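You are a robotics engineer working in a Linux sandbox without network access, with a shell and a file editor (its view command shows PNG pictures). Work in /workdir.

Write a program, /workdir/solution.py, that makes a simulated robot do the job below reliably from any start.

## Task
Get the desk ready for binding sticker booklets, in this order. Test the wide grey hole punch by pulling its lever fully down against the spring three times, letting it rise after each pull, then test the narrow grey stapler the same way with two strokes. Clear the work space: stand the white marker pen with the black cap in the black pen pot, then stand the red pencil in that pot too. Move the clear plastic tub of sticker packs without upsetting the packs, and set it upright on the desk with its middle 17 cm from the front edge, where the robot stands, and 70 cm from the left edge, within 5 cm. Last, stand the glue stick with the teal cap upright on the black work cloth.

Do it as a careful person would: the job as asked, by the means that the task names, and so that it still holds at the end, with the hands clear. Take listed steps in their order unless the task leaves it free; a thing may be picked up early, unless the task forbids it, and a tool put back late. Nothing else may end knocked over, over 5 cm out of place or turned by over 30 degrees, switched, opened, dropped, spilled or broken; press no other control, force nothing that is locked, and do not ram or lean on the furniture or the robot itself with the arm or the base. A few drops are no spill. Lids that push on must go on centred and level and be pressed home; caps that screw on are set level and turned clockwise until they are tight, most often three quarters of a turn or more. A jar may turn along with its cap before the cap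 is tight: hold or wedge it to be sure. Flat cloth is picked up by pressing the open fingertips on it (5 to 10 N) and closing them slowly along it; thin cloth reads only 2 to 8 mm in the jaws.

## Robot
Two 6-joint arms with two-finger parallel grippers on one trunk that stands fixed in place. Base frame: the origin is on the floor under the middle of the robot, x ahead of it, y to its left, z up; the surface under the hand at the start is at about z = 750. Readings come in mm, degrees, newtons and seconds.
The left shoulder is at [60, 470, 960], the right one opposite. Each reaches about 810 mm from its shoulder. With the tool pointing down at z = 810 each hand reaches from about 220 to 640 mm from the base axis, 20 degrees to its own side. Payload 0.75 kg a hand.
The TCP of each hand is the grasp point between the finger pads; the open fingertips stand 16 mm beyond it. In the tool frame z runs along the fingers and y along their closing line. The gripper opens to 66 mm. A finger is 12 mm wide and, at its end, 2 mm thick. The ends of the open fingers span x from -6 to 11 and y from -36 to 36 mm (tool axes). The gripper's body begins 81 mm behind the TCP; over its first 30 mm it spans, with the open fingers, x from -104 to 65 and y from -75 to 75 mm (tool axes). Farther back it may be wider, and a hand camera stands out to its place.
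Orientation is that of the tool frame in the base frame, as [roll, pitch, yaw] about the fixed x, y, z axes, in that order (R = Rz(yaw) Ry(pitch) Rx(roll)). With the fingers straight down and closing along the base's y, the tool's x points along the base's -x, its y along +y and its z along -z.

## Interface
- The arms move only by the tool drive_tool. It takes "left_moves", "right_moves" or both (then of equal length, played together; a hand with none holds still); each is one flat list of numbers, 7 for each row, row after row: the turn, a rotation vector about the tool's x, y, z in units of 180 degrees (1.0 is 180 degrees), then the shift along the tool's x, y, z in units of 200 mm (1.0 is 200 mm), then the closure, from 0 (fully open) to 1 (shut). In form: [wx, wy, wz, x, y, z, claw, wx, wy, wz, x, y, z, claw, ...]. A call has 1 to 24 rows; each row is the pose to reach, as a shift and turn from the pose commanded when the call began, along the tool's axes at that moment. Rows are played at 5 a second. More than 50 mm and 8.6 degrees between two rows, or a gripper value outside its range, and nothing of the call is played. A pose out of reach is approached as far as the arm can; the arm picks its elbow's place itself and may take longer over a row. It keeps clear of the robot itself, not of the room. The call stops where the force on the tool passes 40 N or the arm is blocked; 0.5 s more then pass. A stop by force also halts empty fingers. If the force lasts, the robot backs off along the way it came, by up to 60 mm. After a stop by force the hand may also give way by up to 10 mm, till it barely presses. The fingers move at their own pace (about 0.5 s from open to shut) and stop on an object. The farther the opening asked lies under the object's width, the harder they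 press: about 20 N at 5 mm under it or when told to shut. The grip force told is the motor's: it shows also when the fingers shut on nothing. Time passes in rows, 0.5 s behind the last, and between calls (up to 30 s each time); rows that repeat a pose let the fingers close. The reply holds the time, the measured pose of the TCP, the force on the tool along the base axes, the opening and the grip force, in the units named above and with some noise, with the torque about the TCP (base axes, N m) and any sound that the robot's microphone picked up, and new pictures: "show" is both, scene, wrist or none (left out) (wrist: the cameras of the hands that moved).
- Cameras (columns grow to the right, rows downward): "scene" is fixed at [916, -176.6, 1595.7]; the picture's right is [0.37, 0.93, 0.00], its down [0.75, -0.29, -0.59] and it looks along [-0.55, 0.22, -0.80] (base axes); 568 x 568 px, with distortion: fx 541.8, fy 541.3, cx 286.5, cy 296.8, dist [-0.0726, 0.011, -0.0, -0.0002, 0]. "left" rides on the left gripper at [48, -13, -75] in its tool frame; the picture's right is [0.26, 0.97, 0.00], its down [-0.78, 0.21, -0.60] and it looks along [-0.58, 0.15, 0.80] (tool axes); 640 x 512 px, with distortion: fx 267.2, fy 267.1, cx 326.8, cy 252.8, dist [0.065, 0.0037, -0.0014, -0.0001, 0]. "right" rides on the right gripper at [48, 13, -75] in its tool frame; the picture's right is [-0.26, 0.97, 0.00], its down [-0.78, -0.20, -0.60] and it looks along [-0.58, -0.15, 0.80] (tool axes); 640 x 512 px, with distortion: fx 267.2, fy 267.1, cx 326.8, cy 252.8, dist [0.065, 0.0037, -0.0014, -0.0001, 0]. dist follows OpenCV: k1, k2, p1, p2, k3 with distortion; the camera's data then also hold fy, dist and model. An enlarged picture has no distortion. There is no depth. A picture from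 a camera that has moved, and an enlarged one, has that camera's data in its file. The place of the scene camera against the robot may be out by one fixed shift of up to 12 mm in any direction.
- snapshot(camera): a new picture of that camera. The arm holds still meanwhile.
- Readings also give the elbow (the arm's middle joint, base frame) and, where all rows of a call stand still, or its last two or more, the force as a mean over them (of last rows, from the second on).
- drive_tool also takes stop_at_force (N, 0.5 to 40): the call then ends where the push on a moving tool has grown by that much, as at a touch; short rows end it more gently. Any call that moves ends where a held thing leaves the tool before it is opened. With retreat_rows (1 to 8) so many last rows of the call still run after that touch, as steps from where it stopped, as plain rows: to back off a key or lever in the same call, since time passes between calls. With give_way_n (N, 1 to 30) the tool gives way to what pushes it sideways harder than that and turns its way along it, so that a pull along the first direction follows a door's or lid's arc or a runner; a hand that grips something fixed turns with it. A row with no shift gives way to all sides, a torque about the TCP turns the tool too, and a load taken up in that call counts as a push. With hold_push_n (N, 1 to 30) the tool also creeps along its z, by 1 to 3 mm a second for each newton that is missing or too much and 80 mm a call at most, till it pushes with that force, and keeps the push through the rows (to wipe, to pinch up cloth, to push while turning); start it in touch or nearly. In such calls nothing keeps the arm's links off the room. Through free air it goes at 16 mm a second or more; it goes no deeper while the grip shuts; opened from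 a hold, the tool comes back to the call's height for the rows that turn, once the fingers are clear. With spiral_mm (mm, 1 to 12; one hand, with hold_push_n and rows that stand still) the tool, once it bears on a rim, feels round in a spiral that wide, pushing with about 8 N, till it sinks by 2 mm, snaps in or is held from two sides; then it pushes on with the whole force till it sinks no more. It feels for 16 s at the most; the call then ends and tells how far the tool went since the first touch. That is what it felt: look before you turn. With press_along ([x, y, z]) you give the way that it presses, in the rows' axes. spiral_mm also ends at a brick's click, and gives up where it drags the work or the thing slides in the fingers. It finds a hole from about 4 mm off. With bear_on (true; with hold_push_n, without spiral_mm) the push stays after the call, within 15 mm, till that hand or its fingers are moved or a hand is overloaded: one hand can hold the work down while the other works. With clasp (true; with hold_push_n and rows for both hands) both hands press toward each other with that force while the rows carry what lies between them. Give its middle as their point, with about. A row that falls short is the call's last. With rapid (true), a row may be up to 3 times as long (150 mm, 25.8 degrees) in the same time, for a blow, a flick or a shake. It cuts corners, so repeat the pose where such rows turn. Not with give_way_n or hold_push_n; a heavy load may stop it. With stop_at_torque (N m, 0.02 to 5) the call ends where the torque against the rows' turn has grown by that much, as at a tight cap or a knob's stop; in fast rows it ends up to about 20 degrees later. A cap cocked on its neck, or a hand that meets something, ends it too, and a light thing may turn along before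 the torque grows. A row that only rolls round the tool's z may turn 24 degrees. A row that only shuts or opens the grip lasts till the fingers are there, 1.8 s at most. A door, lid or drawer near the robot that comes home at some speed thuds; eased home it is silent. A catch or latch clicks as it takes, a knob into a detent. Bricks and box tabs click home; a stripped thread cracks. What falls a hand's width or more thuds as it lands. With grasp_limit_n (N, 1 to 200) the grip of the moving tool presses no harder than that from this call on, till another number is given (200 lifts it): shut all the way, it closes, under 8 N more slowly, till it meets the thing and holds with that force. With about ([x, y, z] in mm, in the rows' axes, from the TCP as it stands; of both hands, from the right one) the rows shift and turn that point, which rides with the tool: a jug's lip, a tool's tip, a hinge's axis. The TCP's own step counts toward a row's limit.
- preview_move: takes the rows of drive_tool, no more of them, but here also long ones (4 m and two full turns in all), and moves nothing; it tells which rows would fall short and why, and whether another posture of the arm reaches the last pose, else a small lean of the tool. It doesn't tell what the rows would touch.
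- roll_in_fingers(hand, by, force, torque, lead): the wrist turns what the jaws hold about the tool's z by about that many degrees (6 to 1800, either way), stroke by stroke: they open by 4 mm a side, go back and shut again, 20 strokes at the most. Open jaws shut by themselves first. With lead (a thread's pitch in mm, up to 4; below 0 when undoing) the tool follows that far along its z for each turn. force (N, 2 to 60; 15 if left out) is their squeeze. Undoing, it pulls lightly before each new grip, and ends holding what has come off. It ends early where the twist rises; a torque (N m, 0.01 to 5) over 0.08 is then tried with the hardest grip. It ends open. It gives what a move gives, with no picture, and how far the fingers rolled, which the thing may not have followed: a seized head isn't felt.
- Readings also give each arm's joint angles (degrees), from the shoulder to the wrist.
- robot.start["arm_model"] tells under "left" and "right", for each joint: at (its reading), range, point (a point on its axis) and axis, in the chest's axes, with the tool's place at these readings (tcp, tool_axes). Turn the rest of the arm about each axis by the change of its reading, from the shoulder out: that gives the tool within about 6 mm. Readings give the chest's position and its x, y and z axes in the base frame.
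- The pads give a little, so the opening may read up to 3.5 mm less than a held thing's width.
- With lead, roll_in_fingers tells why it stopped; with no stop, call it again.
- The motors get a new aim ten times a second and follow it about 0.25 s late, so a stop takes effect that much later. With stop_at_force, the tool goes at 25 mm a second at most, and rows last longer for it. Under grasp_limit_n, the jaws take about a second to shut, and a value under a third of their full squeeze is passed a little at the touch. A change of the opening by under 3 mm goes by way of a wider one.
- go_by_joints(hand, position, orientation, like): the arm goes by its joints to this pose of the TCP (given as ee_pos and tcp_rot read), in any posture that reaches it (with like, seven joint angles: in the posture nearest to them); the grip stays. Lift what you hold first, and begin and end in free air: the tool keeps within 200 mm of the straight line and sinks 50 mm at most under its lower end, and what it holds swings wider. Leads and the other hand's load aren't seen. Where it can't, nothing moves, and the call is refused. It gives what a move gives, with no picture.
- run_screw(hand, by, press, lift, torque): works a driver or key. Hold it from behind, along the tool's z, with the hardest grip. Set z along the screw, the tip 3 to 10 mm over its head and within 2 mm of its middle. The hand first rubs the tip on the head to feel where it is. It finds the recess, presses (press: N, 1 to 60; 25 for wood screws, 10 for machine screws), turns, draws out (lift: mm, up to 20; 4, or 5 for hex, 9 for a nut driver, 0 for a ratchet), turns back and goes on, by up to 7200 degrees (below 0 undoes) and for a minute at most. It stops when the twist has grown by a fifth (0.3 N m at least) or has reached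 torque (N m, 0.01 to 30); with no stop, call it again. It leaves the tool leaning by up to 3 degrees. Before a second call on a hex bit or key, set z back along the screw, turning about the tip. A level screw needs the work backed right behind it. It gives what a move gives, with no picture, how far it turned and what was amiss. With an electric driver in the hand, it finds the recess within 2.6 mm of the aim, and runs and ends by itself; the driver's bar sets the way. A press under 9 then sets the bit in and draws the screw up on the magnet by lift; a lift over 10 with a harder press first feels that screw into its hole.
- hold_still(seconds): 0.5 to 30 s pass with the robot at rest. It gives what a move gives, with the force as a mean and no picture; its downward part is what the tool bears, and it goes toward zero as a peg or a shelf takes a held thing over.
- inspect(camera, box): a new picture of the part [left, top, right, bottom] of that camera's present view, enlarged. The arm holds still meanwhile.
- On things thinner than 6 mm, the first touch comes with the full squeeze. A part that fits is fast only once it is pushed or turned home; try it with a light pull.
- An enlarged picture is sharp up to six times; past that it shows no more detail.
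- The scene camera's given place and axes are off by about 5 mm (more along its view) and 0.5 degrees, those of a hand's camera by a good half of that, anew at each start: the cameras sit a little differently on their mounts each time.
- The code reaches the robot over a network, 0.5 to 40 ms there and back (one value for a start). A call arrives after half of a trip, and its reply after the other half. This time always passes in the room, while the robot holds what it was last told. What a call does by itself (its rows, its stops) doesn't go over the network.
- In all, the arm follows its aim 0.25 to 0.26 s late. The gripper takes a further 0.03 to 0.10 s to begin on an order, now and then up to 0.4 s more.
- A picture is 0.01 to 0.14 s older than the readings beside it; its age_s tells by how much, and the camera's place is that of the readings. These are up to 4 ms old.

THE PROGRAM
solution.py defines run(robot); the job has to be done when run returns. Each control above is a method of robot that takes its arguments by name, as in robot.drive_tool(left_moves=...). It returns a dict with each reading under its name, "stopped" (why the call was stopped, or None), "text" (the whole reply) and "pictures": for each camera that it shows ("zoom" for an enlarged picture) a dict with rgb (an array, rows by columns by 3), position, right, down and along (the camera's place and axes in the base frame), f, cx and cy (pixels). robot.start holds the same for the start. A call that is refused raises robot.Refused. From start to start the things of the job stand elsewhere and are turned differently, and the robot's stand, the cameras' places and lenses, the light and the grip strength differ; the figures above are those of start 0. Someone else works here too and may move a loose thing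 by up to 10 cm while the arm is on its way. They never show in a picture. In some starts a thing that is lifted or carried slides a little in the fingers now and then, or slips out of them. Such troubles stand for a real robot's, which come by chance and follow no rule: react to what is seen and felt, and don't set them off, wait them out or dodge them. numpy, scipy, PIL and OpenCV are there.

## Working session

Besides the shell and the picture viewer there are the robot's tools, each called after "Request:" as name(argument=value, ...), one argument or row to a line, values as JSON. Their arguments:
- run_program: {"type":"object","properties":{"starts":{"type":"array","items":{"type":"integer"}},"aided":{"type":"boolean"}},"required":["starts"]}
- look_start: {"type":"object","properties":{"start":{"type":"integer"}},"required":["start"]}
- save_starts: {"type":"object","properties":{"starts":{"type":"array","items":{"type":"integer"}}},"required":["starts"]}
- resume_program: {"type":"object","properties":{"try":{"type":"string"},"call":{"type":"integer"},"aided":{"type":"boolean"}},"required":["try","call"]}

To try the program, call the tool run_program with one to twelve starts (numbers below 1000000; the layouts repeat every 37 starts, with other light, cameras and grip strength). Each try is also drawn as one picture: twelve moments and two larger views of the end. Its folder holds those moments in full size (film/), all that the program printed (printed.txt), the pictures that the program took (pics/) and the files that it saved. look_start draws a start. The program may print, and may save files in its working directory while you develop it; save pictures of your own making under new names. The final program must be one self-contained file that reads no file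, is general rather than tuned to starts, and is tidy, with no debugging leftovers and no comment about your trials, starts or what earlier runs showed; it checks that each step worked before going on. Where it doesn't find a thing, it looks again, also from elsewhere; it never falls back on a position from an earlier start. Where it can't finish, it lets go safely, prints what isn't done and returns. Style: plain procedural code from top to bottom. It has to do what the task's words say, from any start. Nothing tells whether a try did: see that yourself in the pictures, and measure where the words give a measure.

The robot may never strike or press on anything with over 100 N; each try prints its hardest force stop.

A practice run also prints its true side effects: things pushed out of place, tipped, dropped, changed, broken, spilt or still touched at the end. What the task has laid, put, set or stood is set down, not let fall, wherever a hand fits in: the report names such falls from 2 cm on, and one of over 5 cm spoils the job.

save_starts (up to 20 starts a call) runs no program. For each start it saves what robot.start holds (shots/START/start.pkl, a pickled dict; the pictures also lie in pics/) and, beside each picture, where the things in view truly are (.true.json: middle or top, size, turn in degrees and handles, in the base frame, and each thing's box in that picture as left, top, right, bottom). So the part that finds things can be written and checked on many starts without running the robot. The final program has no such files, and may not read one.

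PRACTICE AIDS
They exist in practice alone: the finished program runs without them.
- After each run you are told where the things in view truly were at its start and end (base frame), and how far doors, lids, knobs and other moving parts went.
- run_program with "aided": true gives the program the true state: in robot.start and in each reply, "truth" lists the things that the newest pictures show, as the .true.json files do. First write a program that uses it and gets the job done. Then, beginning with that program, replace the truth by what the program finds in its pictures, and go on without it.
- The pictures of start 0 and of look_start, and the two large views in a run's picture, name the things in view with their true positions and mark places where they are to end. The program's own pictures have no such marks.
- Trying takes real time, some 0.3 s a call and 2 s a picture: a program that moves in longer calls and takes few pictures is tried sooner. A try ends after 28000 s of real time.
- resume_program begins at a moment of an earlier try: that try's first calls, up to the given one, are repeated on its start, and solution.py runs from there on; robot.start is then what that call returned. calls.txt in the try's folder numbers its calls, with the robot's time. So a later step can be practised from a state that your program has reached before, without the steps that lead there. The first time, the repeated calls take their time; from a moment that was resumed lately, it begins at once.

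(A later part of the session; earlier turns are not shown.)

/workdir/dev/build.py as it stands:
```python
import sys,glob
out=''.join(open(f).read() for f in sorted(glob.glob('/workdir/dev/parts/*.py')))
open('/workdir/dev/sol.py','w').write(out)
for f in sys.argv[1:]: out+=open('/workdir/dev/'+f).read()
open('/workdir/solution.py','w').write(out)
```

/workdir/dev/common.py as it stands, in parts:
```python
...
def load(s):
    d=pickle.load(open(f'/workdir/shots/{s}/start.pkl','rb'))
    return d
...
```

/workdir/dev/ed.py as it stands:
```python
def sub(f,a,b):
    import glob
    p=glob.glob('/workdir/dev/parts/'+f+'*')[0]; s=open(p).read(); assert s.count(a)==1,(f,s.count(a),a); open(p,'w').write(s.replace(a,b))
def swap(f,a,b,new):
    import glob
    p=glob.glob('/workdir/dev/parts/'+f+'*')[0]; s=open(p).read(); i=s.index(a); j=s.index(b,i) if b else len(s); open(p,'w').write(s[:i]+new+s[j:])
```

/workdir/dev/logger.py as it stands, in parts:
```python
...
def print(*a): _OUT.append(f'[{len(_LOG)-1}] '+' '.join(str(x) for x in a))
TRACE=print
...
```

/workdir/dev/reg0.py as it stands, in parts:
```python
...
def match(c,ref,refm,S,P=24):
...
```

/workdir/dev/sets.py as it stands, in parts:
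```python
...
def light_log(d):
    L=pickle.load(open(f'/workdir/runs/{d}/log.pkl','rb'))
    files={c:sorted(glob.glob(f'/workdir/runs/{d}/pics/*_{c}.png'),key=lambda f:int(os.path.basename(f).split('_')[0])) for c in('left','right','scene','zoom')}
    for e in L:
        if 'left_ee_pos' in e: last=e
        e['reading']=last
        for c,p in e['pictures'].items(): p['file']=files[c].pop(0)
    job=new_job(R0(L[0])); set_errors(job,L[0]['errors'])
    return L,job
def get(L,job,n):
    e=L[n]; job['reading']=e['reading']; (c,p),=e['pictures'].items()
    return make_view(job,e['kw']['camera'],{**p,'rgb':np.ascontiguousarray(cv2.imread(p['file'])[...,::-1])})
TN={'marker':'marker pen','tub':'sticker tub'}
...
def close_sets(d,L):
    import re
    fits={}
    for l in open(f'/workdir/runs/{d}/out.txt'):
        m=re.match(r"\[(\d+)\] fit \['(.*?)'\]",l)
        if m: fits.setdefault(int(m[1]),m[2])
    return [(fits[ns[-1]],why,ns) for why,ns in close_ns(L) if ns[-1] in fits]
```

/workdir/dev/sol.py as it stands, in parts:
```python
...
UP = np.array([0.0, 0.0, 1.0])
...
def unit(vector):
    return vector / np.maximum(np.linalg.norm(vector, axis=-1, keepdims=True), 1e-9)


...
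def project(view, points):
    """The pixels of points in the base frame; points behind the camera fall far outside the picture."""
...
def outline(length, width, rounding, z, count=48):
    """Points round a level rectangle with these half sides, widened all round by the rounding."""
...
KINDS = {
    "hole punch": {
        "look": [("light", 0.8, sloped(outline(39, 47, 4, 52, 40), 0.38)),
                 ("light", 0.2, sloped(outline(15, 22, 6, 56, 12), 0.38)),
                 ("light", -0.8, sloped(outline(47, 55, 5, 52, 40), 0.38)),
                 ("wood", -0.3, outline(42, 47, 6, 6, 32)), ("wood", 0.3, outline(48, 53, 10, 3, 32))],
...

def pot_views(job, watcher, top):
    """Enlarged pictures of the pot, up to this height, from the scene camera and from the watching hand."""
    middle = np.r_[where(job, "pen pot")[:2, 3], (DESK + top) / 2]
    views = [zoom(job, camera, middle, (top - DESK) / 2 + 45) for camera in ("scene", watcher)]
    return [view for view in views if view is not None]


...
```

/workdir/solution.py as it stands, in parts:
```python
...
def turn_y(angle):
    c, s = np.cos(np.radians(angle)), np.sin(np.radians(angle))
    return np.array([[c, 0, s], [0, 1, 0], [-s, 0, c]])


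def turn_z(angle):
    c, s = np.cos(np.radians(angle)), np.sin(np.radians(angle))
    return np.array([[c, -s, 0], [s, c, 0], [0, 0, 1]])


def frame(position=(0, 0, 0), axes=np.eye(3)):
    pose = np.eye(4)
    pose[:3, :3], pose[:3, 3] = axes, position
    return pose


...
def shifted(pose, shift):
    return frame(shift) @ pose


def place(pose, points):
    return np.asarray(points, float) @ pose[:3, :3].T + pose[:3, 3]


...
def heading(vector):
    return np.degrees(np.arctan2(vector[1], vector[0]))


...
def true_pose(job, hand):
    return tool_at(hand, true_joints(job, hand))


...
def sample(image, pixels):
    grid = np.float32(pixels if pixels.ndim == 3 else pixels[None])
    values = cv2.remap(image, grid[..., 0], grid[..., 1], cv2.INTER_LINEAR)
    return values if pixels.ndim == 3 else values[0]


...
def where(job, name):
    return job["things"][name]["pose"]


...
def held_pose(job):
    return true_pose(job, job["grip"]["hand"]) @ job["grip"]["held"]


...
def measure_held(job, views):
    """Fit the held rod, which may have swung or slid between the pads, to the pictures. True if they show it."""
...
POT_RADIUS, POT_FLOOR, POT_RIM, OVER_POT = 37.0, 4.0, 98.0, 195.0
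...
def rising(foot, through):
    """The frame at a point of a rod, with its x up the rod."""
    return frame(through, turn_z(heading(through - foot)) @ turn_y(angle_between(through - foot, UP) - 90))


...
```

```bash
cd /workdir/dev; cp cases_pencil.pkl cp.bak; python3 t73.py pencil '047*'; cp cp.bak cases_pencil.pkl; cat > t77.py <<'E'
# pencil insertion: true geometry by stage
import pickle,sys,glob,numpy as np,re
np.set_printoptions(precision=0,suppress=True,linewidth=200)
def nums(s): return [float(x) for x in re.findall(r'-?\d+\.?\d*(?:e-?\d+)?',s.replace('float64',''))]
def pol(v): return '%d@%d'%(np.hypot(*v[:2]),np.degrees(np.arctan2(v[1],v[0])))
for d in sorted(sum([glob.glob('/workdir/runs/'+a) for a in sys.argv[1:]],[])):
    L=pickle.load(open(d+'/log.pkl','rb')); out=open(d+'/out.txt').read().split('\n'); rod=None; print('==',d[14:]); pot=None
    for l in out:
        m=re.match(r"\[(\d+)\] (entry|bottom|at|stage|held|released|take marker|take pencil)(.*)",l)
        if not m: continue
        n=int(m[1])
        if m[2].startswith('take'): rod=m[2][5:]; continue
        if rod!='pencil': continue
        T=[e['truth'] for e in L[:n+1] if any(t['name']=='pen pot' for t in e.get('truth',[]))][-1]
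        p=[np.array(t.get('top',t.get('centre'))) for t in T if t['name']=='pen pot'][0]
        if m[2]=='entry': e=nums(m[3]); en=np.array(e[1:3]); pot=p; print(n,'entry',pol(en),'worth %.0f floor %d az %d'%(e[0],e[4],e[5])); first=True; continue
        if pot is None: continue
        if m[2]=='held': print('      ',m[3][:100]) if 'False' in l else None; continue
        me=[t for t in T if t['name']=='pencil'][0]
        if first: print('   ',[(t['name'][:4],pol(np.array(t['centre'])-p)) for t in T if t['name'] in('pen','pencil','marker pen') and t is not me]); first=False
        print('  ',n,m[2],'est',np.array(nums(m[3])[:3]),'F',nums(m[3])[3:6],'true mid',np.array(me['centre'][:2])-pot[:2]-en,'tip z',me['centre'][2]-836,'yaw/tilt',me['yaw'],me['tilt'],'pot',(p-pot)[:2])
E
python3 t77.py 047_start1016 047_start112 047_start133 047_start28 047_start33
```

```text
047_start1016  worth 39 floor 8 lean 47 tcpz 168 yellow gap 49.6 err 74 fit 0.56 | red gap 51.3 err 25 fit 0.88 | dark gap 41.5 err 43 fit 0.61 | mk 30.1 | mk 16.9
047_start112   worth 36 floor 13 lean 60 tcpz 154 green gap 24.3 err -23 fit 0.33 | yellow gap 44.7 err 26 fit 0.53 | dark gap 33.4 err 38 fit 0.43 | red gap 50.0 err -61 fit 0.84 | mk 22.5 | mk 5.6
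047_start117   worth 30 floor 19 lean 51 tcpz 169 mk 28.8 | mk 37.4
047_start133   worth 40 floor 8 lean 43 tcpz 141 dark gap 29.3 err -23 fit 0.35 | mk 21.4 | mk 4.5
047_start28    worth 40 floor 8 lean 48 tcpz 156 mk 35.3 | mk 18.4
047_start33    worth 40 floor 8 lean 50 tcpz 153 mk 23.6 | mk 6.8
== 047_start1016
119 entry 27@80 worth 39 floor 8 az -36
    [('mark', '10@-5'), ('penc', '32@16'), ('penc', '31@-161'), ('pen', '27@75'), ('pen', '28@-45'), ('pen', '28@-100'), ('mark', '17@130')]
   129 at est [-1.  1.  3.] F [12.6, 1.3, 0.2] true mid [-0.  2.] tip z 157.0 yaw/tilt -77.0 90 pot [0. 0.]
   133 at est [-1.  1. -1.] F [-8.4, 0.2, 1.6] true mid [0. 1.] tip z 127.0 yaw/tilt -111.0 90 pot [0. 0.]
   139 at est [ 2.  0. -1.] F [-13.7, -0.4, -1.6] true mid [2. 1.] tip z 100.0 yaw/tilt -96.0 91 pot [0. 0.]
   140 stage est [-0.  0. 71.] F [3.6, 0.4, 6.8] true mid [-0.  1.] tip z 73.0 yaw/tilt -103.0 91 pot [0. 0.]
   141 stage est [-2. -0. 42.] F [-2.8, 1.5, 4.4] true mid [0. 1.] tip z 45.0 yaw/tilt -127.0 90 pot [0. 0.]
   142 bottom est [ 2. -1.  9.] F [2.5, -0.7, 5.0] true mid [2. 5.] tip z 12.0 yaw/tilt -98.0 92 pot [0. 0.]
   144 released est [32.] F [] true mid [4. 5.] tip z 4.0 yaw/tilt -95.0 92 pot [0. 0.]
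== 047_start112
113 entry 30@53 worth 37 floor 8 az -60
118 entry 30@53 worth 36 floor 13 az -60
    [('mark', '9@-40'), ('penc', '31@157'), ('penc', '32@-21'), ('pen', '28@34'), ('pen', '28@-140'), ('pen', '28@-83'), ('mark', '17@90')]
   128 at est [1. 2. 1.] F [9.1, 0.5, -5.9] true mid [3. 5.] tip z 155.0 yaw/tilt -100.0 90 pot [0. 0.]
   135 at est [-0.  0.  3.] F [18.5, 1.2, -1.4] true mid [2. 4.] tip z 127.0 yaw/tilt -112.0 91 pot [0. 0.]
   140 at est [-2. -1.  1.] F [1.2, -1.3, -7.6] true mid [2. 4.] tip z 95.0 yaw/tilt -115.0 91 pot [0. 0.]
   141 stage est [ 1. -1. 70.] F [2.6, 1.4, 6.0] true mid [4. 3.] tip z 66.0 yaw/tilt -126.0 90 pot [1. 2.]
   142 stage est [-0. -1. 42.] F [4.2, 1.1, 4.0] true mid [2. 3.] tip z 38.0 yaw/tilt 158.0 90 pot [1. 2.]
   143 bottom est [-2. -2. 14.] F [-15.3, -3.7, 3.8] true mid [4. 5.] tip z 9.0 yaw/tilt -135.0 92 pot [2. 4.]
   145 released est [18.] F [] true mid [-6. 10.] tip z 3.0 yaw/tilt -72.0 100 pot [2. 4.]
== 047_start133
121 entry 28@158 worth 39 floor 8 az -42
126 entry 28@158 worth 39 floor 8 az -48
    [('mark', '28@-117'), ('penc', '31@-147'), ('penc', '32@29'), ('pen', '28@87'), ('pen', '29@-88'), ('mark', '16@142'), ('pen', '28@-32')]
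   132 at est [2. 1. 0.] F [3.3, -0.3, 6.9] true mid [-3.  2.] tip z 147.0 yaw/tilt -131.0 90 pot [0. 0.]
   135 at est [-0.  0. -2.] F [3.7, 0.6, 6.9] true mid [-5.  0.] tip z 119.0 yaw/tilt 21.0 90 pot [0. 0.]
   140 at est [-0. -4.  2.] F [8.7, -2.4, 13.9] true mid [-4. -2.] tip z 98.0 yaw/tilt 58.0 90 pot [0. 0.]
   141 stage est [12. -3. 91.] F [5.0, -1.6, 19.7] true mid [-1. -2.] tip z 98.0 yaw/tilt 28.0 88 pot [0. 0.]
144 entry 25@-176 worth 40 floor 8 az -42
147 entry 27@-170 worth 40 floor 8 az -42
    [('mark', '28@-117'), ('penc', '31@-147'), ('penc', '31@32'), ('pen', '28@87'), ('pen', '29@-88'), ('pen', '28@-32'), ('mark', '16@142')]
   155 at est [0. 0. 1.] F [1.7, 0.0, -6.5] true mid [-4.  2.] tip z 148.0 yaw/tilt 57.0 90 pot [0. 0.]
   158 at est [ 2. -0. -3.] F [3.2, 0.3, 7.2] true mid [-3.  0.] tip z 121.0 yaw/tilt 33.0 90 pot [0. 0.]
   161 at est [-0.  1.  0.] F [3.4, 1.1, 6.5] true mid [-5.  0.] tip z 96.0 yaw/tilt -69.0 90 pot [0. 0.]
   162 stage est [-0. -1. 71.] F [4.5, 0.0, 6.0] true mid [-5.  2.] tip z 68.0 yaw/tilt -65.0 88 pot [0. 0.]
   163 stage est [-1. -1. 43.] F [4.1, -0.3, 6.6] true mid [-5.  2.] tip z 41.0 yaw/tilt -55.0 88 pot [-1.  0.]
   164 bottom est [ 0. -2.  8.] F [4.8, 1.8, 5.6] true mid [-10.   0.] tip z 6.0 yaw/tilt -136.0 92 pot [-5.  1.]
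   166 released est [18.] F [] true mid [-6. -8.] tip z 4.0 yaw/tilt -92.0 87 pot [-5.  1.]
== 047_start28
123 entry 28@-147 worth 40 floor 8 az 6
    [('mark', '6@-26'), ('penc', '32@-107'), ('penc', '31@71'), ('pen', '28@129'), ('pen', '29@-46'), ('pen', '28@10'), ('mark', '17@-176')]
   131 at est [-0.  2. -1.] F [-4.7, 5.2, 0.2] true mid [-1. -2.] tip z 153.0 yaw/tilt 33.0 89 pot [0. 0.]
   135 at est [ 2. -1. -0.] F [13.1, -9.1, 0.4] true mid [ 0. -4.] tip z 127.0 yaw/tilt 106.0 90 pot [0. 0.]
   138 at est [ 1. -0. -1.] F [3.1, -1.9, 6.1] true mid [-1. -4.] tip z 99.0 yaw/tilt -144.0 90 pot [0. 0.]
   139 stage est [ 2. -2. 73.] F [3.0, -4.0, 4.2] true mid [-1. -5.] tip z 75.0 yaw/tilt -53.0 90 pot [0. 0.]
   140 stage est [-3.  2. 42.] F [3.2, -1.4, 5.8] true mid [-3. -2.] tip z 43.0 yaw/tilt -57.0 90 pot [0. 0.]
   141 bottom est [-0. -2.  7.] F [3.4, -3.0, 5.2] true mid [-6. -8.] tip z 9.0 yaw/tilt -147.0 93 pot [-4. -3.]
   143 released est [33.] F [] true mid [-6. -8.] tip z 4.0 yaw/tilt -147.0 93 pot [-4. -3.]
== 047_start33
123 entry 27@-67 worth 40 floor 8 az 18
    [('mark', '3@56'), ('pen', '28@-163'), ('penc', '31@138'), ('penc', '31@-41'), ('mark', '17@-110'), ('pen', '27@75'), ('pen', '28@20')]
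   126 released est [76.] F [] true mid [-170.  -88.] tip z -82.0 yaw/tilt -169.0 0 pot [0. 0.]
161 entry 28@-74 worth 40 floor 8 az 54
165 entry 27@-67 worth 40 floor 8 az 42
    [('mark', '3@56'), ('penc', '31@-41'), ('penc', '31@138'), ('pen', '28@-163'), ('pen', '28@20'), ('pen', '27@75'), ('mark', '17@-110')]
   172 at est [-2.  1. -1.] F [-2.9, 1.3, -9.4] true mid [-4. -2.] tip z 152.0 yaw/tilt 25.0 90 pot [0. 0.]
   178 at est [-2.  0.  0.] F [-1.1, 0.9, -9.5] true mid [-4. -2.] tip z 126.0 yaw/tilt -136.0 90 pot [0. 0.]
   182 at est [-0. -0.  0.] F [-8.5, 4.0, 0.3] true mid [-4. -2.] tip z 97.0 yaw/tilt -145.0 90 pot [0. 0.]
   183 stage est [ 2.  0. 72.] F [3.0, -1.8, 6.4] true mid [-2. -2.] tip z 71.0 yaw/tilt 164.0 90 pot [0. 0.]
   184 stage est [-1. -1. 44.] F [2.0, -2.3, 6.5] true mid [-4. -2.] tip z 42.0 yaw/tilt 58.0 89 pot [0. 0.]
   185 bottom est [-2.  0.  5.] F [-13.0, 9.1, 2.3] true mid [-2. -6.] tip z 4.0 yaw/tilt -64.0 92 pot [0. 0.]
   187 released est [23.] F [] true mid [ 8. 38.] tip z -8.0 yaw/tilt 74.0 59 pot [0. 0.]
```

```bash
cd /workdir/dev; sed -n 1,40p parts/50_finding.py; sed -n 87,96p parts/50_finding.py; sed -n '/^def likeness/,$p' parts/50_finding.py
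```

```text
# ------------------------------------------------------------------------------------------ finding things

WORK_SPACE = (470, 0), (300, 660)


def sleeve(start, end, radius, count=6, around=8):
    """Points on a cylinder round the x axis."""
    angles = np.arange(count * around) * 2 * np.pi * (1 + 1 / (count * around)) / around
    return np.c_[np.linspace(start, end, len(angles)), radius * np.cos(angles), radius * np.sin(angles)]


def flanks(start, end, radius):
    xs = np.arange(start, end, 4.0)
    return np.c_[xs, np.full(len(xs), radius)]


def outline(length, width, rounding, z, count=48):
    """Points round a level rectangle with these half sides, widened all round by the rounding."""
    angles = np.radians(np.arange(0, 360, 5) + 2.5)
    ways = np.c_[np.cos(angles), np.sin(angles)]
    corners = np.sign(ways) * [length, width] + rounding * ways
    corners = np.r_[corners, corners[:1]]
    along = np.r_[0, np.cumsum(np.linalg.norm(np.diff(corners, axis=0), axis=1))]
    spots = np.linspace(0, along[-1], count, endpoint=False)
    return np.c_[np.interp(spots, along, corners[:, 0]), np.interp(spots, along, corners[:, 1]), np.full(count, z)]


def sloped(points, rise):
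    return points + points[:, :1] * rise * UP


def resting(height, yaws):
    return [frame((0, 0, DESK + height), turn_z(yaw)) for yaw in yaws]


def stapler_ends(beyond):
    return sloped(np.array([[x, y, 46] for x in (-71.5 - beyond, 69 + beyond) for y in range(-8, 9, 4)]), 0.1)

    "pen pot": {
        "look": [("dark", 0.5, np.r_[outline(0, 0, 36, 4, 24), outline(0, 0, 22, 4, 12)]),
                 ("dark", -0.5, outline(0, 0, 46, 3)), ("wood", -0.3, outline(0, 0, 38, 4)),
                 ("wood", 0.3, outline(0, 0, 46, 3)), ("wood", -0.8, outline(0, 0, 40, 96)),
                 ("wood", 0.8, outline(0, 0, 46, 96))],
        "rests": resting(0, [0]), "footprint": (0, 0, 45, 176), "least": 0.48},
    "tub": {
        "look": [("bright", 1.5, outline(89, 53.5, 19, 65, 80)), ("bright", -0.75, outline(89, 53.5, 25, 65, 80)),
                 ("bright", -0.75, outline(89, 53.5, 13, 65, 80)),
                 ("wood", -0.3, outline(80, 45, 15, 62)), ("wood", 0.3, outline(89, 53.5, 30, 62))],
def likeness(views, look_of, poses):
    """How well the pictures show this look at each of the poses."""
    total = 0
    for colour, weight, points in look_of:
        placed = np.einsum("nij,kj->nki", poses[:, :3, :3], points) + poses[:, None, :3, 3]
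        values, counts = gather(views, colour, placed)
        total = total + weight * values.mean(1) / np.maximum(np.minimum(counts, 1).mean(1), 0.6)
    return total


def sharpness(views, profile, poses):
    """How clearly the colour changes across the outline of a rod, given as rows of x and radius, at each pose."""
    axis, total, count = poses[:, None, :3, 0], 0, 0
    middles = poses[:, None, :3, 3] + profile[:, :1] * axis
    for view in views:
        across = unit(np.cross(axis, middles - view["eye"][:3, 3]))
        for side in (across, -across):
            inner, outer = (project(view, middles + (profile[:, 1:] + step) * side) for step in (-0.9, 0.9))
            change = sample(view["logs"], inner) - sample(view["logs"], outer)
            shown = sample(view["open"], outer)
            total = total + (shown * np.tanh(np.linalg.norm(change, axis=-1) / 0.6)).sum(1)
            count = count + shown.sum(1)
    return total / np.maximum(count, len(profile))


def refine(worth, pose, spread, rounds=7):
    """Move a pose to where it is worth most. The spread is a turn and a shift along the base's axes."""
    chance, mean, spread = np.random.default_rng(0), np.zeros(6), np.array(spread, float)

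    def varied(steps):
        poses = np.tile(pose, (len(steps), 1, 1))
        poses[:, :3, :3] = Rotation.from_rotvec(steps[:, :3], degrees=True).as_matrix() @ pose[:3, :3]
        poses[:, :3, 3] += steps[:, 3:]
        return poses

    for _ in range(rounds):
        steps = mean + spread * chance.standard_normal((60 * np.count_nonzero(spread), 6))
        best = steps[np.argsort(-worth(varied(steps)))[:len(steps) // 9]]
        mean, spread = best.mean(0), 0.75 * best.std(0) + 0.25 * spread
    return varied(mean[None])[0], worth(varied(mean[None]))[0]


def settle_on_desk(views, kind, pose):
    turning = 3.0 if len(kind["rests"]) > 1 and not stands(pose) else 0.0
    return refine(partial(likeness, views, kind["look"]), pose, (0, 0, turning, 4, 4, 0))


def search(views, kind, middle, half):
    """A few rough resting poses, within a rectangle of the desk, at which the pictures may show a thing."""
    step, border = 3.0, 48
    xs, ys = (np.arange(m - h - border * step, m + h + border * step, step) for m, h in zip(middle, half))
    layers, best, rests = {}, -9.0, 0
    for k, rest in enumerate(kind["rests"]):
        total = np.zeros((len(xs) - 2 * border, len(ys) - 2 * border), np.float32)
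        for colour, weight, points in kind["look"]:
            for i, j, level in np.round(place(rest, points) / [step, step, 2 * step]).astype(int):
                if (colour, level) not in layers:
                    layers[colour, level] = gather(views, colour, level_grid(xs, ys, level * 2 * step))[0]
                total += weight / len(points) * layers[colour, level][border + i:i - border or None,
                                                                      border + j:j - border or None]
        best, rests = np.maximum(best, total), np.where(total > best, k, rests)
    found = []
    for _ in range(3):
        i, j = np.unravel_index(best.argmax(), best.shape)
        found.append(shifted(kind["rests"][rests[i, j]], [xs[i + border], ys[j + border], 0]))
        best[max(i - 6, 0):i + 7, max(j - 6, 0):j + 7] = -9
    return found


def best_fit(views, kind, middle, half, rough_views=None, before=None):
    """The resting pose at which the pictures show a thing, or None. A pose near the one before is preferred."""
    def worth(pose, fit):
        if before is None:
            return fit
        turn, shift = difference(before, pose)
        flipped = np.linalg.norm(turn) > 100 and kind is not KINDS["tub"]
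        return fit - 0.08 * (np.linalg.norm(shift) > 12) - 0.12 * flipped

    guesses = search(rough_views or views, kind, middle, half) + ([] if before is None else [before])
    fits = [settle_on_desk(views, kind, pose) for pose in guesses]
    if len(kind["rests"]) > 1:
        pose = max(fits, key=lambda found: found[1])[0]
        fits.append(settle_on_desk(views, kind, frame(pose[:3, 3], turn_z(180) @ pose[:3, :3])))
    pose, fit = max(fits, key=lambda found: worth(*found))
    TRACE("fit", [n for n in KINDS if KINDS[n] is kind], pose[:3, 3], round(heading(pose[:2, 0])), [round(float(f), 2) for _, f in fits])
    return pose if fit > kind["least"] else None


def stands(pose):
    return pose[2, 0] > 0.7


def note(job, name, pose):
    """Remember where a thing rests. The tub's y axis is kept toward the wall that faced the robot at first."""
    kind = KINDS[name]
    if name == "tub":
        pose = pose if pose[:3, 1] @ job["tub_front"] > 0 else pose @ frame(axes=turn_z(180))
        job["tub_front"] = pose[:3, 1]
    *shape, height = (0, 0, kind["radius"], kind["length"]) if stands(pose) else kind["footprint"]
    job["things"][name] = {"pose": pose, "block": (*pose[:2, 3], heading(pose[:2, 0]), *shape, DESK + height)}


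def spot(job, name, views, rough_views=None, anywhere=False):
    """Search the pictures for a thing, round its last place or all over the work space, and note where it is."""
    before = None if anywhere else where(job, name)
    area = WORK_SPACE if anywhere else (before[:2, 3], (125, 125))
    pose = best_fit(views, KINDS[name], *area, rough_views, before)
    if pose is not None:
        note(job, name, pose)
    return pose is not None


def where(job, name):
    return job["things"][name]["pose"]
```

```bash
cd /workdir/dev; sed -n 1,52p parts/40_pictures.py; sed -n '67,135p' parts/40_pictures.py; sed -n '/^def note/,/^def find_again/p' parts/55_survey.py
```

```text
# ------------------------------------------------------------------------------------------------ pictures

WOOD_TINT = np.float32([0.29, 0.36])  # the logarithms of red over green and of green over blue
BRIGHTEST = np.log(255 + 6)


def eye_pose(job, view):
    """The calibrated pose of the camera that took a picture."""
    if view["camera"] == "scene":
        return view["told_eye"] @ twist(job["scene_error"])
    hand, arm = view["camera"], job[view["camera"]]
    mount = np.linalg.inv(tool_at(hand, view["joints"][hand])) @ view["told_eye"]
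    tool = shifted(tool_at(hand, view["joints"][hand] + arm["offsets"]), arm["base_error"])
    return tool @ mount @ twist(arm["mount_error"])


def make_view(job, camera, picture):
    view = {"camera": camera, "rgb": np.asarray(picture["rgb"]),
            "lens": np.array([[picture["f"], 0, picture["cx"]], [0, picture.get("fy", picture["f"]), picture["cy"]],
                              [0, 0, 1]]),
            "dist": np.array(picture.get("dist", np.zeros(5)), float),
            "told_eye": frame(picture["position"], Rotation.from_matrix(
                np.transpose([picture["right"], picture["down"], picture["along"]])).as_matrix()),
            "joints": {hand: read_joints(job, hand) for hand in SIDE},
            "openings": {hand: opening_of(job, hand) for hand in SIDE}}
    view["eye"] = eye_pose(job, view)
    view["open"] = unblocked(job, view)
    view["logs"] = np.log(cv2.GaussianBlur(np.float32(view["rgb"]), (0, 0), 0.6) + 6)
    view["colours"] = colour_maps(job, view)
    return view


def look(job, camera):
    view = make_view(job, camera, job["robot"].snapshot(camera=camera)["pictures"][camera])
    job["last_view"][camera] = view
    return view


def zoom(job, camera, point, radius):
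    """An enlarged picture of the surroundings of a point; None if the camera does not see it."""
    last = job["last_view"][camera]
    height, width = last["rgb"].shape[:2]
    (u, v), depth = project(last, point), (point - last["eye"][:3, 3]) @ last["eye"][:3, 2]
    if depth < 50 or not (0 < u < width and 0 < v < height):
        return None
    half = int(np.clip(last["lens"][0, 0] * radius / depth, height / 12, height / 2 - 2))
    u, v = int(np.clip(u, half, width - half)), int(np.clip(v, half, height - half))
    reply = job["robot"].inspect(camera=camera, box=[u - half, v - half, u + half, v + half])
    return make_view(job, camera, reply["pictures"]["zoom"])

def sample(image, pixels):
    grid = np.float32(pixels if pixels.ndim == 3 else pixels[None])
    values = cv2.remap(image, grid[..., 0], grid[..., 1], cv2.INTER_LINEAR)
    return values if pixels.ndim == 3 else values[0]


def level_grid(xs, ys, z):
    return np.stack(np.broadcast_arrays(xs[:, None], ys[None, :], z), -1).astype(float)


def ramp(values, low, high):
    return np.clip((values - low) / (high - low), 0, 1)


def wood_in(job, view, tones):
    """The tint and the level of the desk's wood in a picture. A camera's first guess is taken in front of the robot."""
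    if view["camera"] not in job["wood"]:
        pixels = project(view, level_grid(np.arange(200, 480, 8), np.arange(-500, 700, 8), DESK))
        job["wood"][view["camera"]] = np.median(sample(tones, pixels)[sample(view["open"], pixels) > 0], axis=0)
    for spread in (0.14, 0.1):
        like = (np.abs(tones - job["wood"][view["camera"]]) < [spread, spread, 0.9]).all(-1) & (view["open"] > 0)
        if like.mean() > 0.05:
            job["wood"][view["camera"]] = np.median(tones[like], axis=0)
    return job["wood"][view["camera"]]


def colour_maps(job, view):
    """How much each pixel is of each colour, from 0 to 255, judged against the desk's wood in the same picture."""
    tones = view["logs"] @ np.float32([[1, 0, 1 / 3], [-1, 1, 1 / 3], [0, -1, 1 / 3]])
    wood = wood_in(job, view, tones)
    (a, b, level), white = np.moveaxis(tones - wood, -1, 0), min(0.65, 0.7 * (BRIGHTEST - wood[2]))
    greyness = -(a * WOOD_TINT[0] + b * WOOD_TINT[1]) / (WOOD_TINT @ WOOD_TINT)
    redness = (a * WOOD_TINT[1] - b * WOOD_TINT[0]) / np.linalg.norm(WOOD_TINT)
    grey = ramp(greyness, 0.45, 0.8) * ramp(greyness, 1.7, 1.35) * ramp(np.abs(redness), 0.25, 0.15)
    maps = {"wood": ramp(greyness, 0.7, 0.35) * ramp(greyness, -0.8, -0.5) * ramp(np.abs(redness), 0.2, 0.1),
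            "light": grey * ramp(level, -0.15, 0.25), "white": grey * ramp(level, 0.3 * white, white),
            "dark": np.maximum(grey * ramp(level, 0.0, -0.4), ramp(level, -0.9, -1.3)),
            "red": ramp(redness, 0.12, 0.35) * ramp(greyness, 0.9, 0.6),
            "bright": ramp(level, -0.1, 1.5 * white) * ramp(greyness, 0.3, 0.7),
            "teal": ramp(a, -0.55, -0.85) * ramp(np.abs(b + 0.36), 0.3, 0.18), "blue": ramp(b, -0.6, -0.85),
            "green": ramp(a, -0.4, -0.55) * ramp(b, -0.2, 0), "yellow": ramp(b, 0.3, 0.6) * ramp(a, -0.4, -0.25)}
    return {name: np.uint8(255.5 * image) for name, image in maps.items()}


def unblocked(job, view):
    """1 where a picture shows neither the arms nor the camera's own fingers."""
    mask = np.ones(view["rgb"].shape[:2], np.uint8)
    for hand in SIDE:
        joints, opening = as_true(job, hand, view["joints"][hand]), view["openings"][hand]
        if hand == view["camera"]:
            wedge = np.array([[x * half, opening / 2 + y, z] for x in (-1, 1) for z, half, reach in
                              ((19, 9, 6), (-20, 14, 26), (-38, 18, 60), (-72, 24, 70)) for y in (-3, reach)])
            for sign in (-1, 1):
                rays = place(np.linalg.inv(view["eye"]) @ tool_at(hand, joints), wedge * [1, sign, 1])
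                pixels = rays[:, :2] / np.maximum(rays[:, 2:], 2) * view["lens"][0, 0] + view["lens"][:2, 2]
                cv2.fillConvexPoly(mask, cv2.convexHull(np.int32(np.clip(pixels, -2e4, 2e4))), 0)
        else:
            balls = np.r_[arm_balls(hand, joints, opening), rod_balls(shoulder(hand), elbow(hand, joints), 36)]
            depths = (balls[:, :3] - view["eye"][:3, 3]) @ view["eye"][:3, 2]
            for pixel, radius, depth in zip(project(view, balls[:, :3]), balls[:, 3], depths):
                if pixel[0] > -9000:
                    cv2.circle(mask, np.int32(pixel), int(view["lens"][0, 0] * (1.2 * radius + 2) / depth), 0, -1)
    return mask


def gather(views, colour, points):
    """The mean colour value of points over the views that show them, and how many views do."""
    total, count = 0, 0
    clear_of_stand = (points[..., 0] > STAND_FRONT) | (np.abs(points[..., 1]) > STAND_SIDE)
```

```bash
cd /workdir/dev; cat > potset.py <<'E'
from sets import *
import re
def nums(s): return [float(x) for x in re.findall(r'-?\d+\.?\d*(?:e-?\d+)?',s.replace('float64',''))]
def pot_sets(pats,pics=True):
    """yields dicts for every pair of pot zooms"""
    for d in sorted(sum([glob.glob('/workdir/runs/'+a) for a in pats],[])):
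        d=os.path.basename(d)
        try:
            if pics: L,job=light_log(d)
            else: L=pickle.load(open(f'/workdir/runs/{d}/log.pkl','rb')); job=None
            out=open(f'/workdir/runs/{d}/out.txt').read().split('\n')
        except Exception as x: continue
        ev=[(int(m[1]),m[2],m[3]) for m in (re.match(r"\[(\d+)\] (held|take marker|take pencil|fit \['pen pot'\])(.*)",l) for l in out) if m]
        for e in L:
            if e['call']=='inspect' and 'pot_views' in e['stack'] and e['kw']['camera']!='scene' and 'truth' in e:
                n=e['n']; ns=[n-1,n] if 'pot_views' in L[n-1]['stack'] and L[n-1]['kw']['camera']=='scene' else [n]
                T={}
                for k in ns:
                    for t in L[k]['truth']: T[(t['name'],tuple(t.get('centre',t.get('top'))))]=t
                T=list(T.values()); pots=[np.r_[t.get('top',t.get('centre'))[:2],750] for t in T if t['name']=='pen pot']
                if not pots: continue
                rod=([None]+[x[1][5:] for x in ev if x[0]<n and x[1].startswith('take')])[-1]
                held=[x[2] for x in ev if x[0]==n and x[1]=='held']
                fits=[np.array(nums(x[2])[:3]) for x in ev if x[0]<=n and x[1].startswith('fit')]
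                c=dict(d=d,L=L,job=job,ns=ns,n=n,why=e['stack'][e['stack'].index('pot_views')-1],T=T,pot=pots[0],rod=rod,epot=fits[-1] if fits else pots[0])
                if held and 'True' in held[0]:
                    v=nums(held[0].split('tip')[1]); c['tip']=np.array(v[:3]); c['axis']=np.array(v[3:5])
                    c['me']=[t for t in T if t['name']==TN.get(rod,rod)][0]
                yield c
E
cat > t78.py <<'E'
from potset import *
R={}
for c in pot_sets(sys.argv[1:],False):
    if c['why']=='lower_into_pot' and 'tip' in c:
        Lh=KINDS[c['rod']]['length']/2; me=np.array(c['me']['centre'])
        if np.abs(c['axis']).max()>1.2: continue
        R.setdefault((c['d'],c['rod']),[]).append(np.r_[me-Lh*UP-c['tip'],(c['pot']-c['epot'])[:2]])
for rod in('marker','pencil'):
    A=np.array([np.median(v,0) for k,v in R.items() if k[1]==rod]); rel=np.linalg.norm(A[:,:2]-A[:,3:],axis=1)
    print(rod,len(A),'mean',A.mean(0),'std',A.std(0),'rel mean',(A[:,:2]-A[:,3:]).mean(0),'pcts',np.percentile(rel,[50,75,90,100]))
for k,v in R.items():
    a=np.median(v,0)
    if k[0]>'031': print(k,a,a[:2]-a[3:])
E
python3 t78.py '01[89]_*' '02*' '03*' '047*'
```

```text
marker 51 mean [-1.3  0.2  1.6 -0.8 -0.4] std [3.1 4.  1.7 3.2 3.6] rel mean [-0.5  0.6] pcts [1.6 2.4 4.1 5.9]
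pencil 51 mean [-0.8 -0.2  3.  -0.8 -0.5] std [3.3 4.1 2.7 3.3 3.6] rel mean [0.1 0.3] pcts [1.3 3.  3.9 5. ]
('032_start143', 'pencil') [ 2.5 -4.9  4.6  2.4 -2.4] [ 0.1 -2.5]
('035_start1004', 'marker') [ 0.1  4.   1.3 -1.   2.2] [1.1 1.8]
('035_start1004', 'pencil') [ 1.3  3.3  7.5 -0.6  2.3] [1.9 1. ]
('035_start1005', 'marker') [-7.7  1.5  0.2 -7.5 -0.1] [-0.2  1.6]
('035_start1005', 'pencil') [-8.3 -0.1  0.8 -8.  -0.4] [-0.3  0.3]
('035_start1031', 'marker') [ 1.5 -3.3  5.   2.3 -4.8] [-0.8  1.5]
('035_start1031', 'pencil') [ 1.3 -5.   7.   2.5 -4.7] [-1.2 -0.3]
('037_start1004', 'marker') [ 1.4  5.8  2.8 -1.   3.1] [2.4 2.7]
('037_start1004', 'pencil') [ 3.1  6.6  8.7 -0.5  3.2] [3.6 3.4]
('037_start1005', 'marker') [-7.3  2.2 -1.  -7.4  0.1] [0.1 2.1]
('037_start1005', 'pencil') [-7.5  0.7  0.6 -7.6 -0.1] [0.1 0.8]
('037_start1031', 'marker') [ 1.4 -4.2  3.6  1.7 -5.1] [-0.3  0.9]
('037_start1031', 'pencil') [ 2.6 -5.4  7.5  2.  -4.9] [ 0.6 -0.5]
('037_start143', 'marker') [ 1.1 -3.4  1.8  2.9 -3.1] [-1.8 -0.3]
('037_start143', 'pencil') [ 1.7 -7.2  4.5  2.6 -3.2] [-0.9 -4. ]
('047_start1016', 'marker') [ 2.   5.6 -0.3  1.3  5.5] [0.7 0.1]
('047_start1016', 'pencil') [1.  6.2 1.7 0.9 5.6] [0.1 0.6]
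('047_start112', 'marker') [-0.6  5.9 -0.4 -1.   5.3] [0.4 0.6]
('047_start112', 'pencil') [ 0.1  6.2 -1.9 -3.2  2.7] [3.3 3.5]
('047_start117', 'marker') [-5.  -1.2  4.1 -5.5 -2. ] [0.5 0.8]
('047_start117', 'pencil') [-6.4 -1.9  0.8 -6.  -2. ] [-0.4  0.1]
('047_start133', 'marker') [-5.7 -2.4  1.  -1.1 -1.3] [-4.6 -1.1]
('047_start133', 'pencil') [-5.6 -0.8 -5.2 -0.7 -1.4] [-4.9  0.6]
('047_start28', 'marker') [-1.3  1.3  2.6 -1.2  3.3] [-0.1 -2. ]
('047_start28', 'pencil') [-2.9 -0.4  1.  -1.3  3.4] [-1.6 -3.8]
('047_start33', 'marker') [ -3.7 -10.4  -2.6   1.6  -7.7] [-5.3 -2.7]
('047_start33', 'pencil') [-0.9 -9.9  0.   2.1 -7.5] [-3.  -2.4]
```

```bash
cd /workdir/dev; cat > t79.py <<'E'
from potset import *
def crop(c,n,v,draws,size=380,half=85,mid=50):
    (k_,p),=c['L'][n]['pictures'].items(); im=np.ascontiguousarray(v['rgb'][...,::-1])
    m=c['epot']+mid*UP; c0=project(v,m); up=unit(project(v,m+30*UP)-c0); h=p['f']*half/np.linalg.norm(m-p['position']); k=size/(2*h)
    R=np.array([[-up[1],up[0]],[-up[0],-up[1]]])*k; M=np.c_[R,size/2-R@c0]; im=cv2.warpAffine(im,M,(size,size),flags=cv2.INTER_CUBIC)
    im=(255*(im/255.)**0.7).astype(np.uint8)
    for vv,pts,col in draws:
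        for q in project(vv,pts)@M[:,:2].T+M[:,2]: cv2.circle(im,tuple(np.int32(q*8)),6,col,-1,cv2.LINE_AA,3)
    return im
if __name__=='__main__':
    ims=[]
    for d in sys.argv[1:]:
        c=[c for c in pot_sets([d]) if c['why']=='line_up' and c['rod']=='pencil'][-1]
        for n in c['ns']:
            v=get(c['L'],c['job'],n)
            ims.append(crop(c,n,v,[(v,c['epot']+np.r_[outline(0,0,40,98,60),outline(0,0,40,0,60)],(0,255,0))]))
    cv2.imwrite('../viz/a.png',np.vstack([np.hstack(ims[i::2]) for i in range(2)]))
E
python3 t79.py 047_start133 047_start33 047_start112 037_start1004; python3 - <<'E'
import pickle
L=pickle.load(open('/workdir/runs/047_start133/log.pkl','rb'))
print({str(t) for e in L[:100] for t in e.get('truth',[]) if t['name']=='pen pot'})
E
```

```text
{"{'name': 'pen pot', 'top': [585.0, 340.0, 754.0], 'size': [55.0, 55.0], 'yaw': -30.0}", "{'name': 'pen pot', 'centre': [585.0, 340.0, 799.0], 'size': [80.0, 80.0, 98.0], 'yaw': -30.0, 'tilt': 0, 'foot_top_z': [750.0, 848.0]}"}
```

View /workdir/viz/a.png

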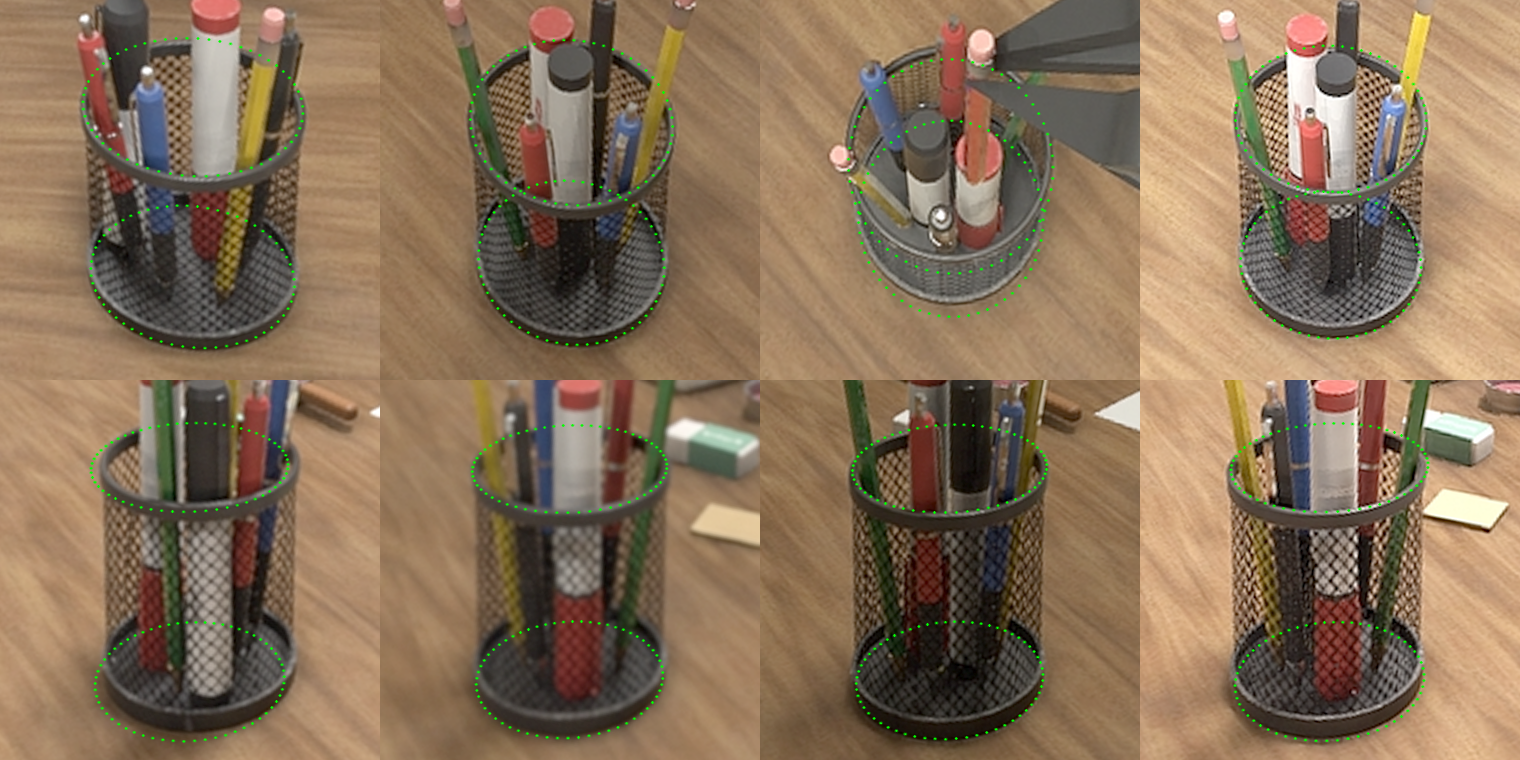

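```bash
cd /workdir/dev; cat > /tmp/e.py <<'E'
from ed import sub,swap
sub('70','''def novelty(''','''def hoop_contrast(view, poses):
    """How clearly a picture shows the edges of the pot's two dark hoops, with the pot at each of the poses."""
    outward, total = outline(0, 0, 1, 0, 72), 0
    sight = unit(poses[0, :3, 3] + POT_RIM * UP - view["eye"][:3, 3])
    across = unit(np.cross(sight, np.cross(UP, outward)))
    for radius, side, low, high in POT_HOOPS:
        edge = poses[:, None, :3, 3] + radius * outward + np.outer(np.where(side * outward @ sight > 0, high, low), UP)
        on, off = (project(view, edge + step * side * across) for step in (-1.1, 1.1))
        lighter = sample(view["logs"], off)[..., 0] - sample(view["logs"], on)[..., 0]
        total = total + (sample(view["open"], off) * np.tanh(lighter / 0.5)).mean(1)
    return total / len(POT_HOOPS)


def centred_on_pot(job, views):
    """The pictures with their cameras shifted a little, so that each shows the pot exactly at its noted place."""
    pot, centred = where(job, "pen pot"), []
    for view in views:
        sight = rising(view["eye"][:3, 3], place(pot, POT_RIM * UP))[:3, :3]
        best = pot
        for step in (1.0, 0.2):
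            poses = np.array([shifted(best, step * sight @ (0, y, z)) for y, z in product(range(-8, 9), repeat=2)])
            contrasts = hoop_contrast(view, poses)
            best = poses[contrasts.argmax()]
        TRACE("centred", view["camera"], (best - pot)[:3, 3] @ sight, round(float(contrasts.max()), 2))
        centred.append({**view, "eye": shifted(view["eye"], (pot - best)[:3, 3] * (contrasts.max() > 0.15))})
    return centred


def novelty(''')
sub('70','''# The thin pens lean''','''POT_HOOPS = [(40, 1, 92, 98), (37, -1, 92, 98), (40, 1, 0, 8)]  # edges: radius, facing out or in, bottom, top
# The thin pens lean''')
E
PYTHONPATH=. python3 /tmp/e.py; python3 build.py logger.py; cp final_v2.py ../solution.py; cat > t80.py <<'E'
from potset import *
import ds
R={}; log=[]
ds.TRACE=lambda *a: log.append(a)
for c in pot_sets(sys.argv[1:]):
    if c['why']=='lower_into_pot' and 'tip' in c and np.abs(c['axis']).max()<2:
        job,L,rod=c['job'],c['L'],c['rod']; Lh=KINDS[rod]['length']/2; me=np.array(c['me']['centre'])
        V=[get(L,job,n) for n in c['ns']]; job['things']['pen pot']={'pose':frame(c['epot'])}; del log[:]
        t=time.time(); W=centred_on_pot(job,V); t=time.time()-t; msg=' '.join('%s %s %.2f'%(a[1][0],a[2][1:],a[3]) for a in log); res=[]
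        for views in (V,W):
            best=None
            for end in ([job['held_end'][rod]] if rod in job['held_end'] else (1,-1)):
                job['grip']=dict(name=rod,hand='left',held=np.linalg.inv(true_pose(job,'left'))@frame(c['tip']+Lh*UP,turn_z(heading(true_pose(job,'left')[:2,2]))@turn_y(-90*end)))
                ok=measure_held(job,views); s=log[-1][2][0]
                if best is None or s>best[0]: best=s,end,held_pose(job)
            job['held_end'][rod]=best[1]; res.append((me-c['pot'])-(best[2][:3,3]-c['epot']))
        R.setdefault((c['d'],rod),[]).append((np.r_[res[0],res[1]],msg))
A=[]
for k,v in R.items():
    a=np.median([x[0] for x in v],0); print(k[0].ljust(14),k[1],a[:3],a[3:],v[-1][1]); A+=[x[0] for x in v]
A=np.array(A); print(np.percentile(np.hypot(A[:,0],A[:,1]),[50,75,90,100]),np.percentile(np.hypot(A[:,3],A[:,4]),[50,75,90,100]),A.mean(0),A.std(0),t)
E
export OMP_NUM_THREADS=1; python3 t80.py '047*' > /tmp/o0 2>&1 & python3 t80.py '035*' '037*' > /tmp/o1 2>&1; wait; cat /tmp/o0 /tmp/o1
```

```text
Traceback (most recent call last):
  File "/workdir/dev/t80.py", line 14, in <module>
    ok=measure_held(job,views); s=log[-1][2][0]
  File "<string>", line 1382, in measure_held
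  File "<string>", line 1351, in tip_in_tool
KeyError: 'marker'
Traceback (most recent call last):
  File "/workdir/dev/t80.py", line 14, in <module>
    ok=measure_held(job,views); s=log[-1][2][0]
  File "<string>", line 1382, in measure_held
  File "<string>", line 1351, in tip_in_tool
KeyError: 'marker'
```

```bash
cd /workdir/dev; sed -i "s/                ok=measure_held(job,views)/                job['held_end'][rod]=end; ok=measure_held(job,views)/" t80.py; export OMP_NUM_THREADS=1; python3 t80.py '047*' > /tmp/o0 2>&1 & python3 t80.py '035*' '037*' > /tmp/o1 2>&1; wait; cat /tmp/o0 /tmp/o1
```

```text
047_start1016  marker [ 0.6  0.5 -1.3] [ 0.6  0.4 -0.1] s [-0.  -0.2] 0.30 r [0.2 1.2] 0.40
047_start1016  pencil [0.9 0.7 2.4] [0.7 1.4 2.7] s [-0.4 -0.6] 0.22 r [ 0.6 -0.4] 0.39
047_start112   marker [ 0.3  0.8 -0.3] [-0.7  0.5  1.9] s [-0.2  4. ] 0.26 r [1.  1.6] 0.36
047_start112   pencil [ 3.2  3.9 -1.7] [ 2.6  4.5 -2.3] s [0.2 7.2] 0.22 r [ 0.6 -0.8] 0.36
047_start117   marker [0.5 0.6 4.3] [1.7 0.9 0.5] s [ 0.6 -0. ] 0.28 r [-0.6 -0. ] 0.34
047_start117   pencil [ 0.3  0.1 -4. ] [-0.   0.4 -4.8] s [-0.2 -0.2] 0.37 r [-0.  -0.4] 0.37
047_start133   marker [-4.9 -1.3  0.9] [-0.3 -1.6  2.5] s [ 0.  -1.2] 0.37 r [-3.8  2.2] 0.43
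047_start133   pencil [-4.7  0.6 -2.9] [-0.3 -0.4 -1.2] s [ 0.4 -1.8] 0.34 r [-4.2  2.4] 0.35
047_start28    marker [-0.4 -2.1  2.8] [-0.4 -1.7  2.9] s [-0.4  0.2] 0.34 r [ 0.8 -1.2] 0.35
047_start28    pencil [-1.2 -3.8 -5.4] [-2.  -3.5 -5.3] s [-0.  -0.6] 0.38 r [ 0.8 -1.2] 0.35
047_start33    marker [-4.6 -2.8 -2.7] [-6.1 -3.4 -2.8] s [-0.2 -0.2] 0.34 r [1.2 0.6] 0.37
047_start33    pencil [-2.7 -1.8 -6.3] [-5.7 -5.  -1.4] s [-0.  -0.6] 0.34 r [0.8 0.6] 0.31
[3.6 4.8 5.1 6. ] [1.6 4.1 5.8 8.2] [-1.4 -0.3 -1.4 -0.7 -0.4 -0.7] [2.6 2.  3.2 2.4 2.3 2.8] 0.040622711181640625
035_start1004  marker [1.  1.5 1.4] [-1.9  0.2  0.6] s [-0.   0.4] 0.36 r [ 1.4 -1.8] 0.34
035_start1004  pencil [1.7 1.  7.1] [0.3 0.  4.9] s [ 0.  -0.4] 0.40 r [ 1.6 -2. ] 0.32
035_start1005  marker [-0.2  1.7  0.5] [0.4 1.8 0.6] s [-0.2 -0.2] 0.29 r [-0.2 -0.6] 0.34
035_start1005  pencil [ 0.1  0.7 -4.4] [-0.   0.1 -4.1] s [0.6 0.2] 0.31 r [-0.2 -1.2] 0.35
035_start1031  marker [-1.3  0.9  4.3] [0.2 1.1 3.7] s [-0.6 -1. ] 0.33 r [-1.2 -3.6] 0.33
035_start1031  pencil [-0.7 -0.1  7.6] [1.2 0.3 6.6] s [-0.8 -1. ] 0.27 r [-1.8 -5.2] 0.32
037_start1004  marker [2.3 2.4 4.2] [-1.5  0.4  2.5] s [-0.   0.4] 0.37 r [2.4 0.4] 0.34
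037_start1004  pencil [ 4.   3.1 10.7] [1.1 1.  7.7] s [ 0.2 -0.4] 0.41 r [1.4 1. ] 0.33
037_start1005  marker [0.1 1.7 0.5] [0.4 1.2 0.7] s [0. 0.] 0.29 r [-0.4  0. ] 0.35
037_start1005  pencil [-0.   1.4  2.5] [-0.   0.9  2.1] s [ 0.4 -0.2] 0.31 r [-0.6 -1. ] 0.36
037_start1031  marker [-0.4  0.3  2.9] [0.3 0.5 3.4] s [-0.6 -0.4] 0.34 r [-0.6 -3.6] 0.33
037_start1031  pencil [ 0.4 -0.6  7.5] [ 1.3 -0.   5.6] s [-0.8 -0.4] 0.28 r [-0.6 -4. ] 0.33
037_start143   marker [-1.6 -2.   3.3] [-1.1 -0.6  0.8] s [ 1.  -0.6] 0.31 r [-0.  -1.2] 0.33
037_start143   pencil [-0.7 -3.3  4.7] [-0.4 -2.8  4.4] s [ 0.6 -0.6] 0.32 r [-0.4 -2.2] 0.32
[1.7 2.7 3.7 6. ] [1.3 1.7 2.  3. ] [0.3 0.7 3.8 0.1 0.3 3.1] [1.6 1.7 4.1 1.  1.1 3.4] 0.04408860206604004
```

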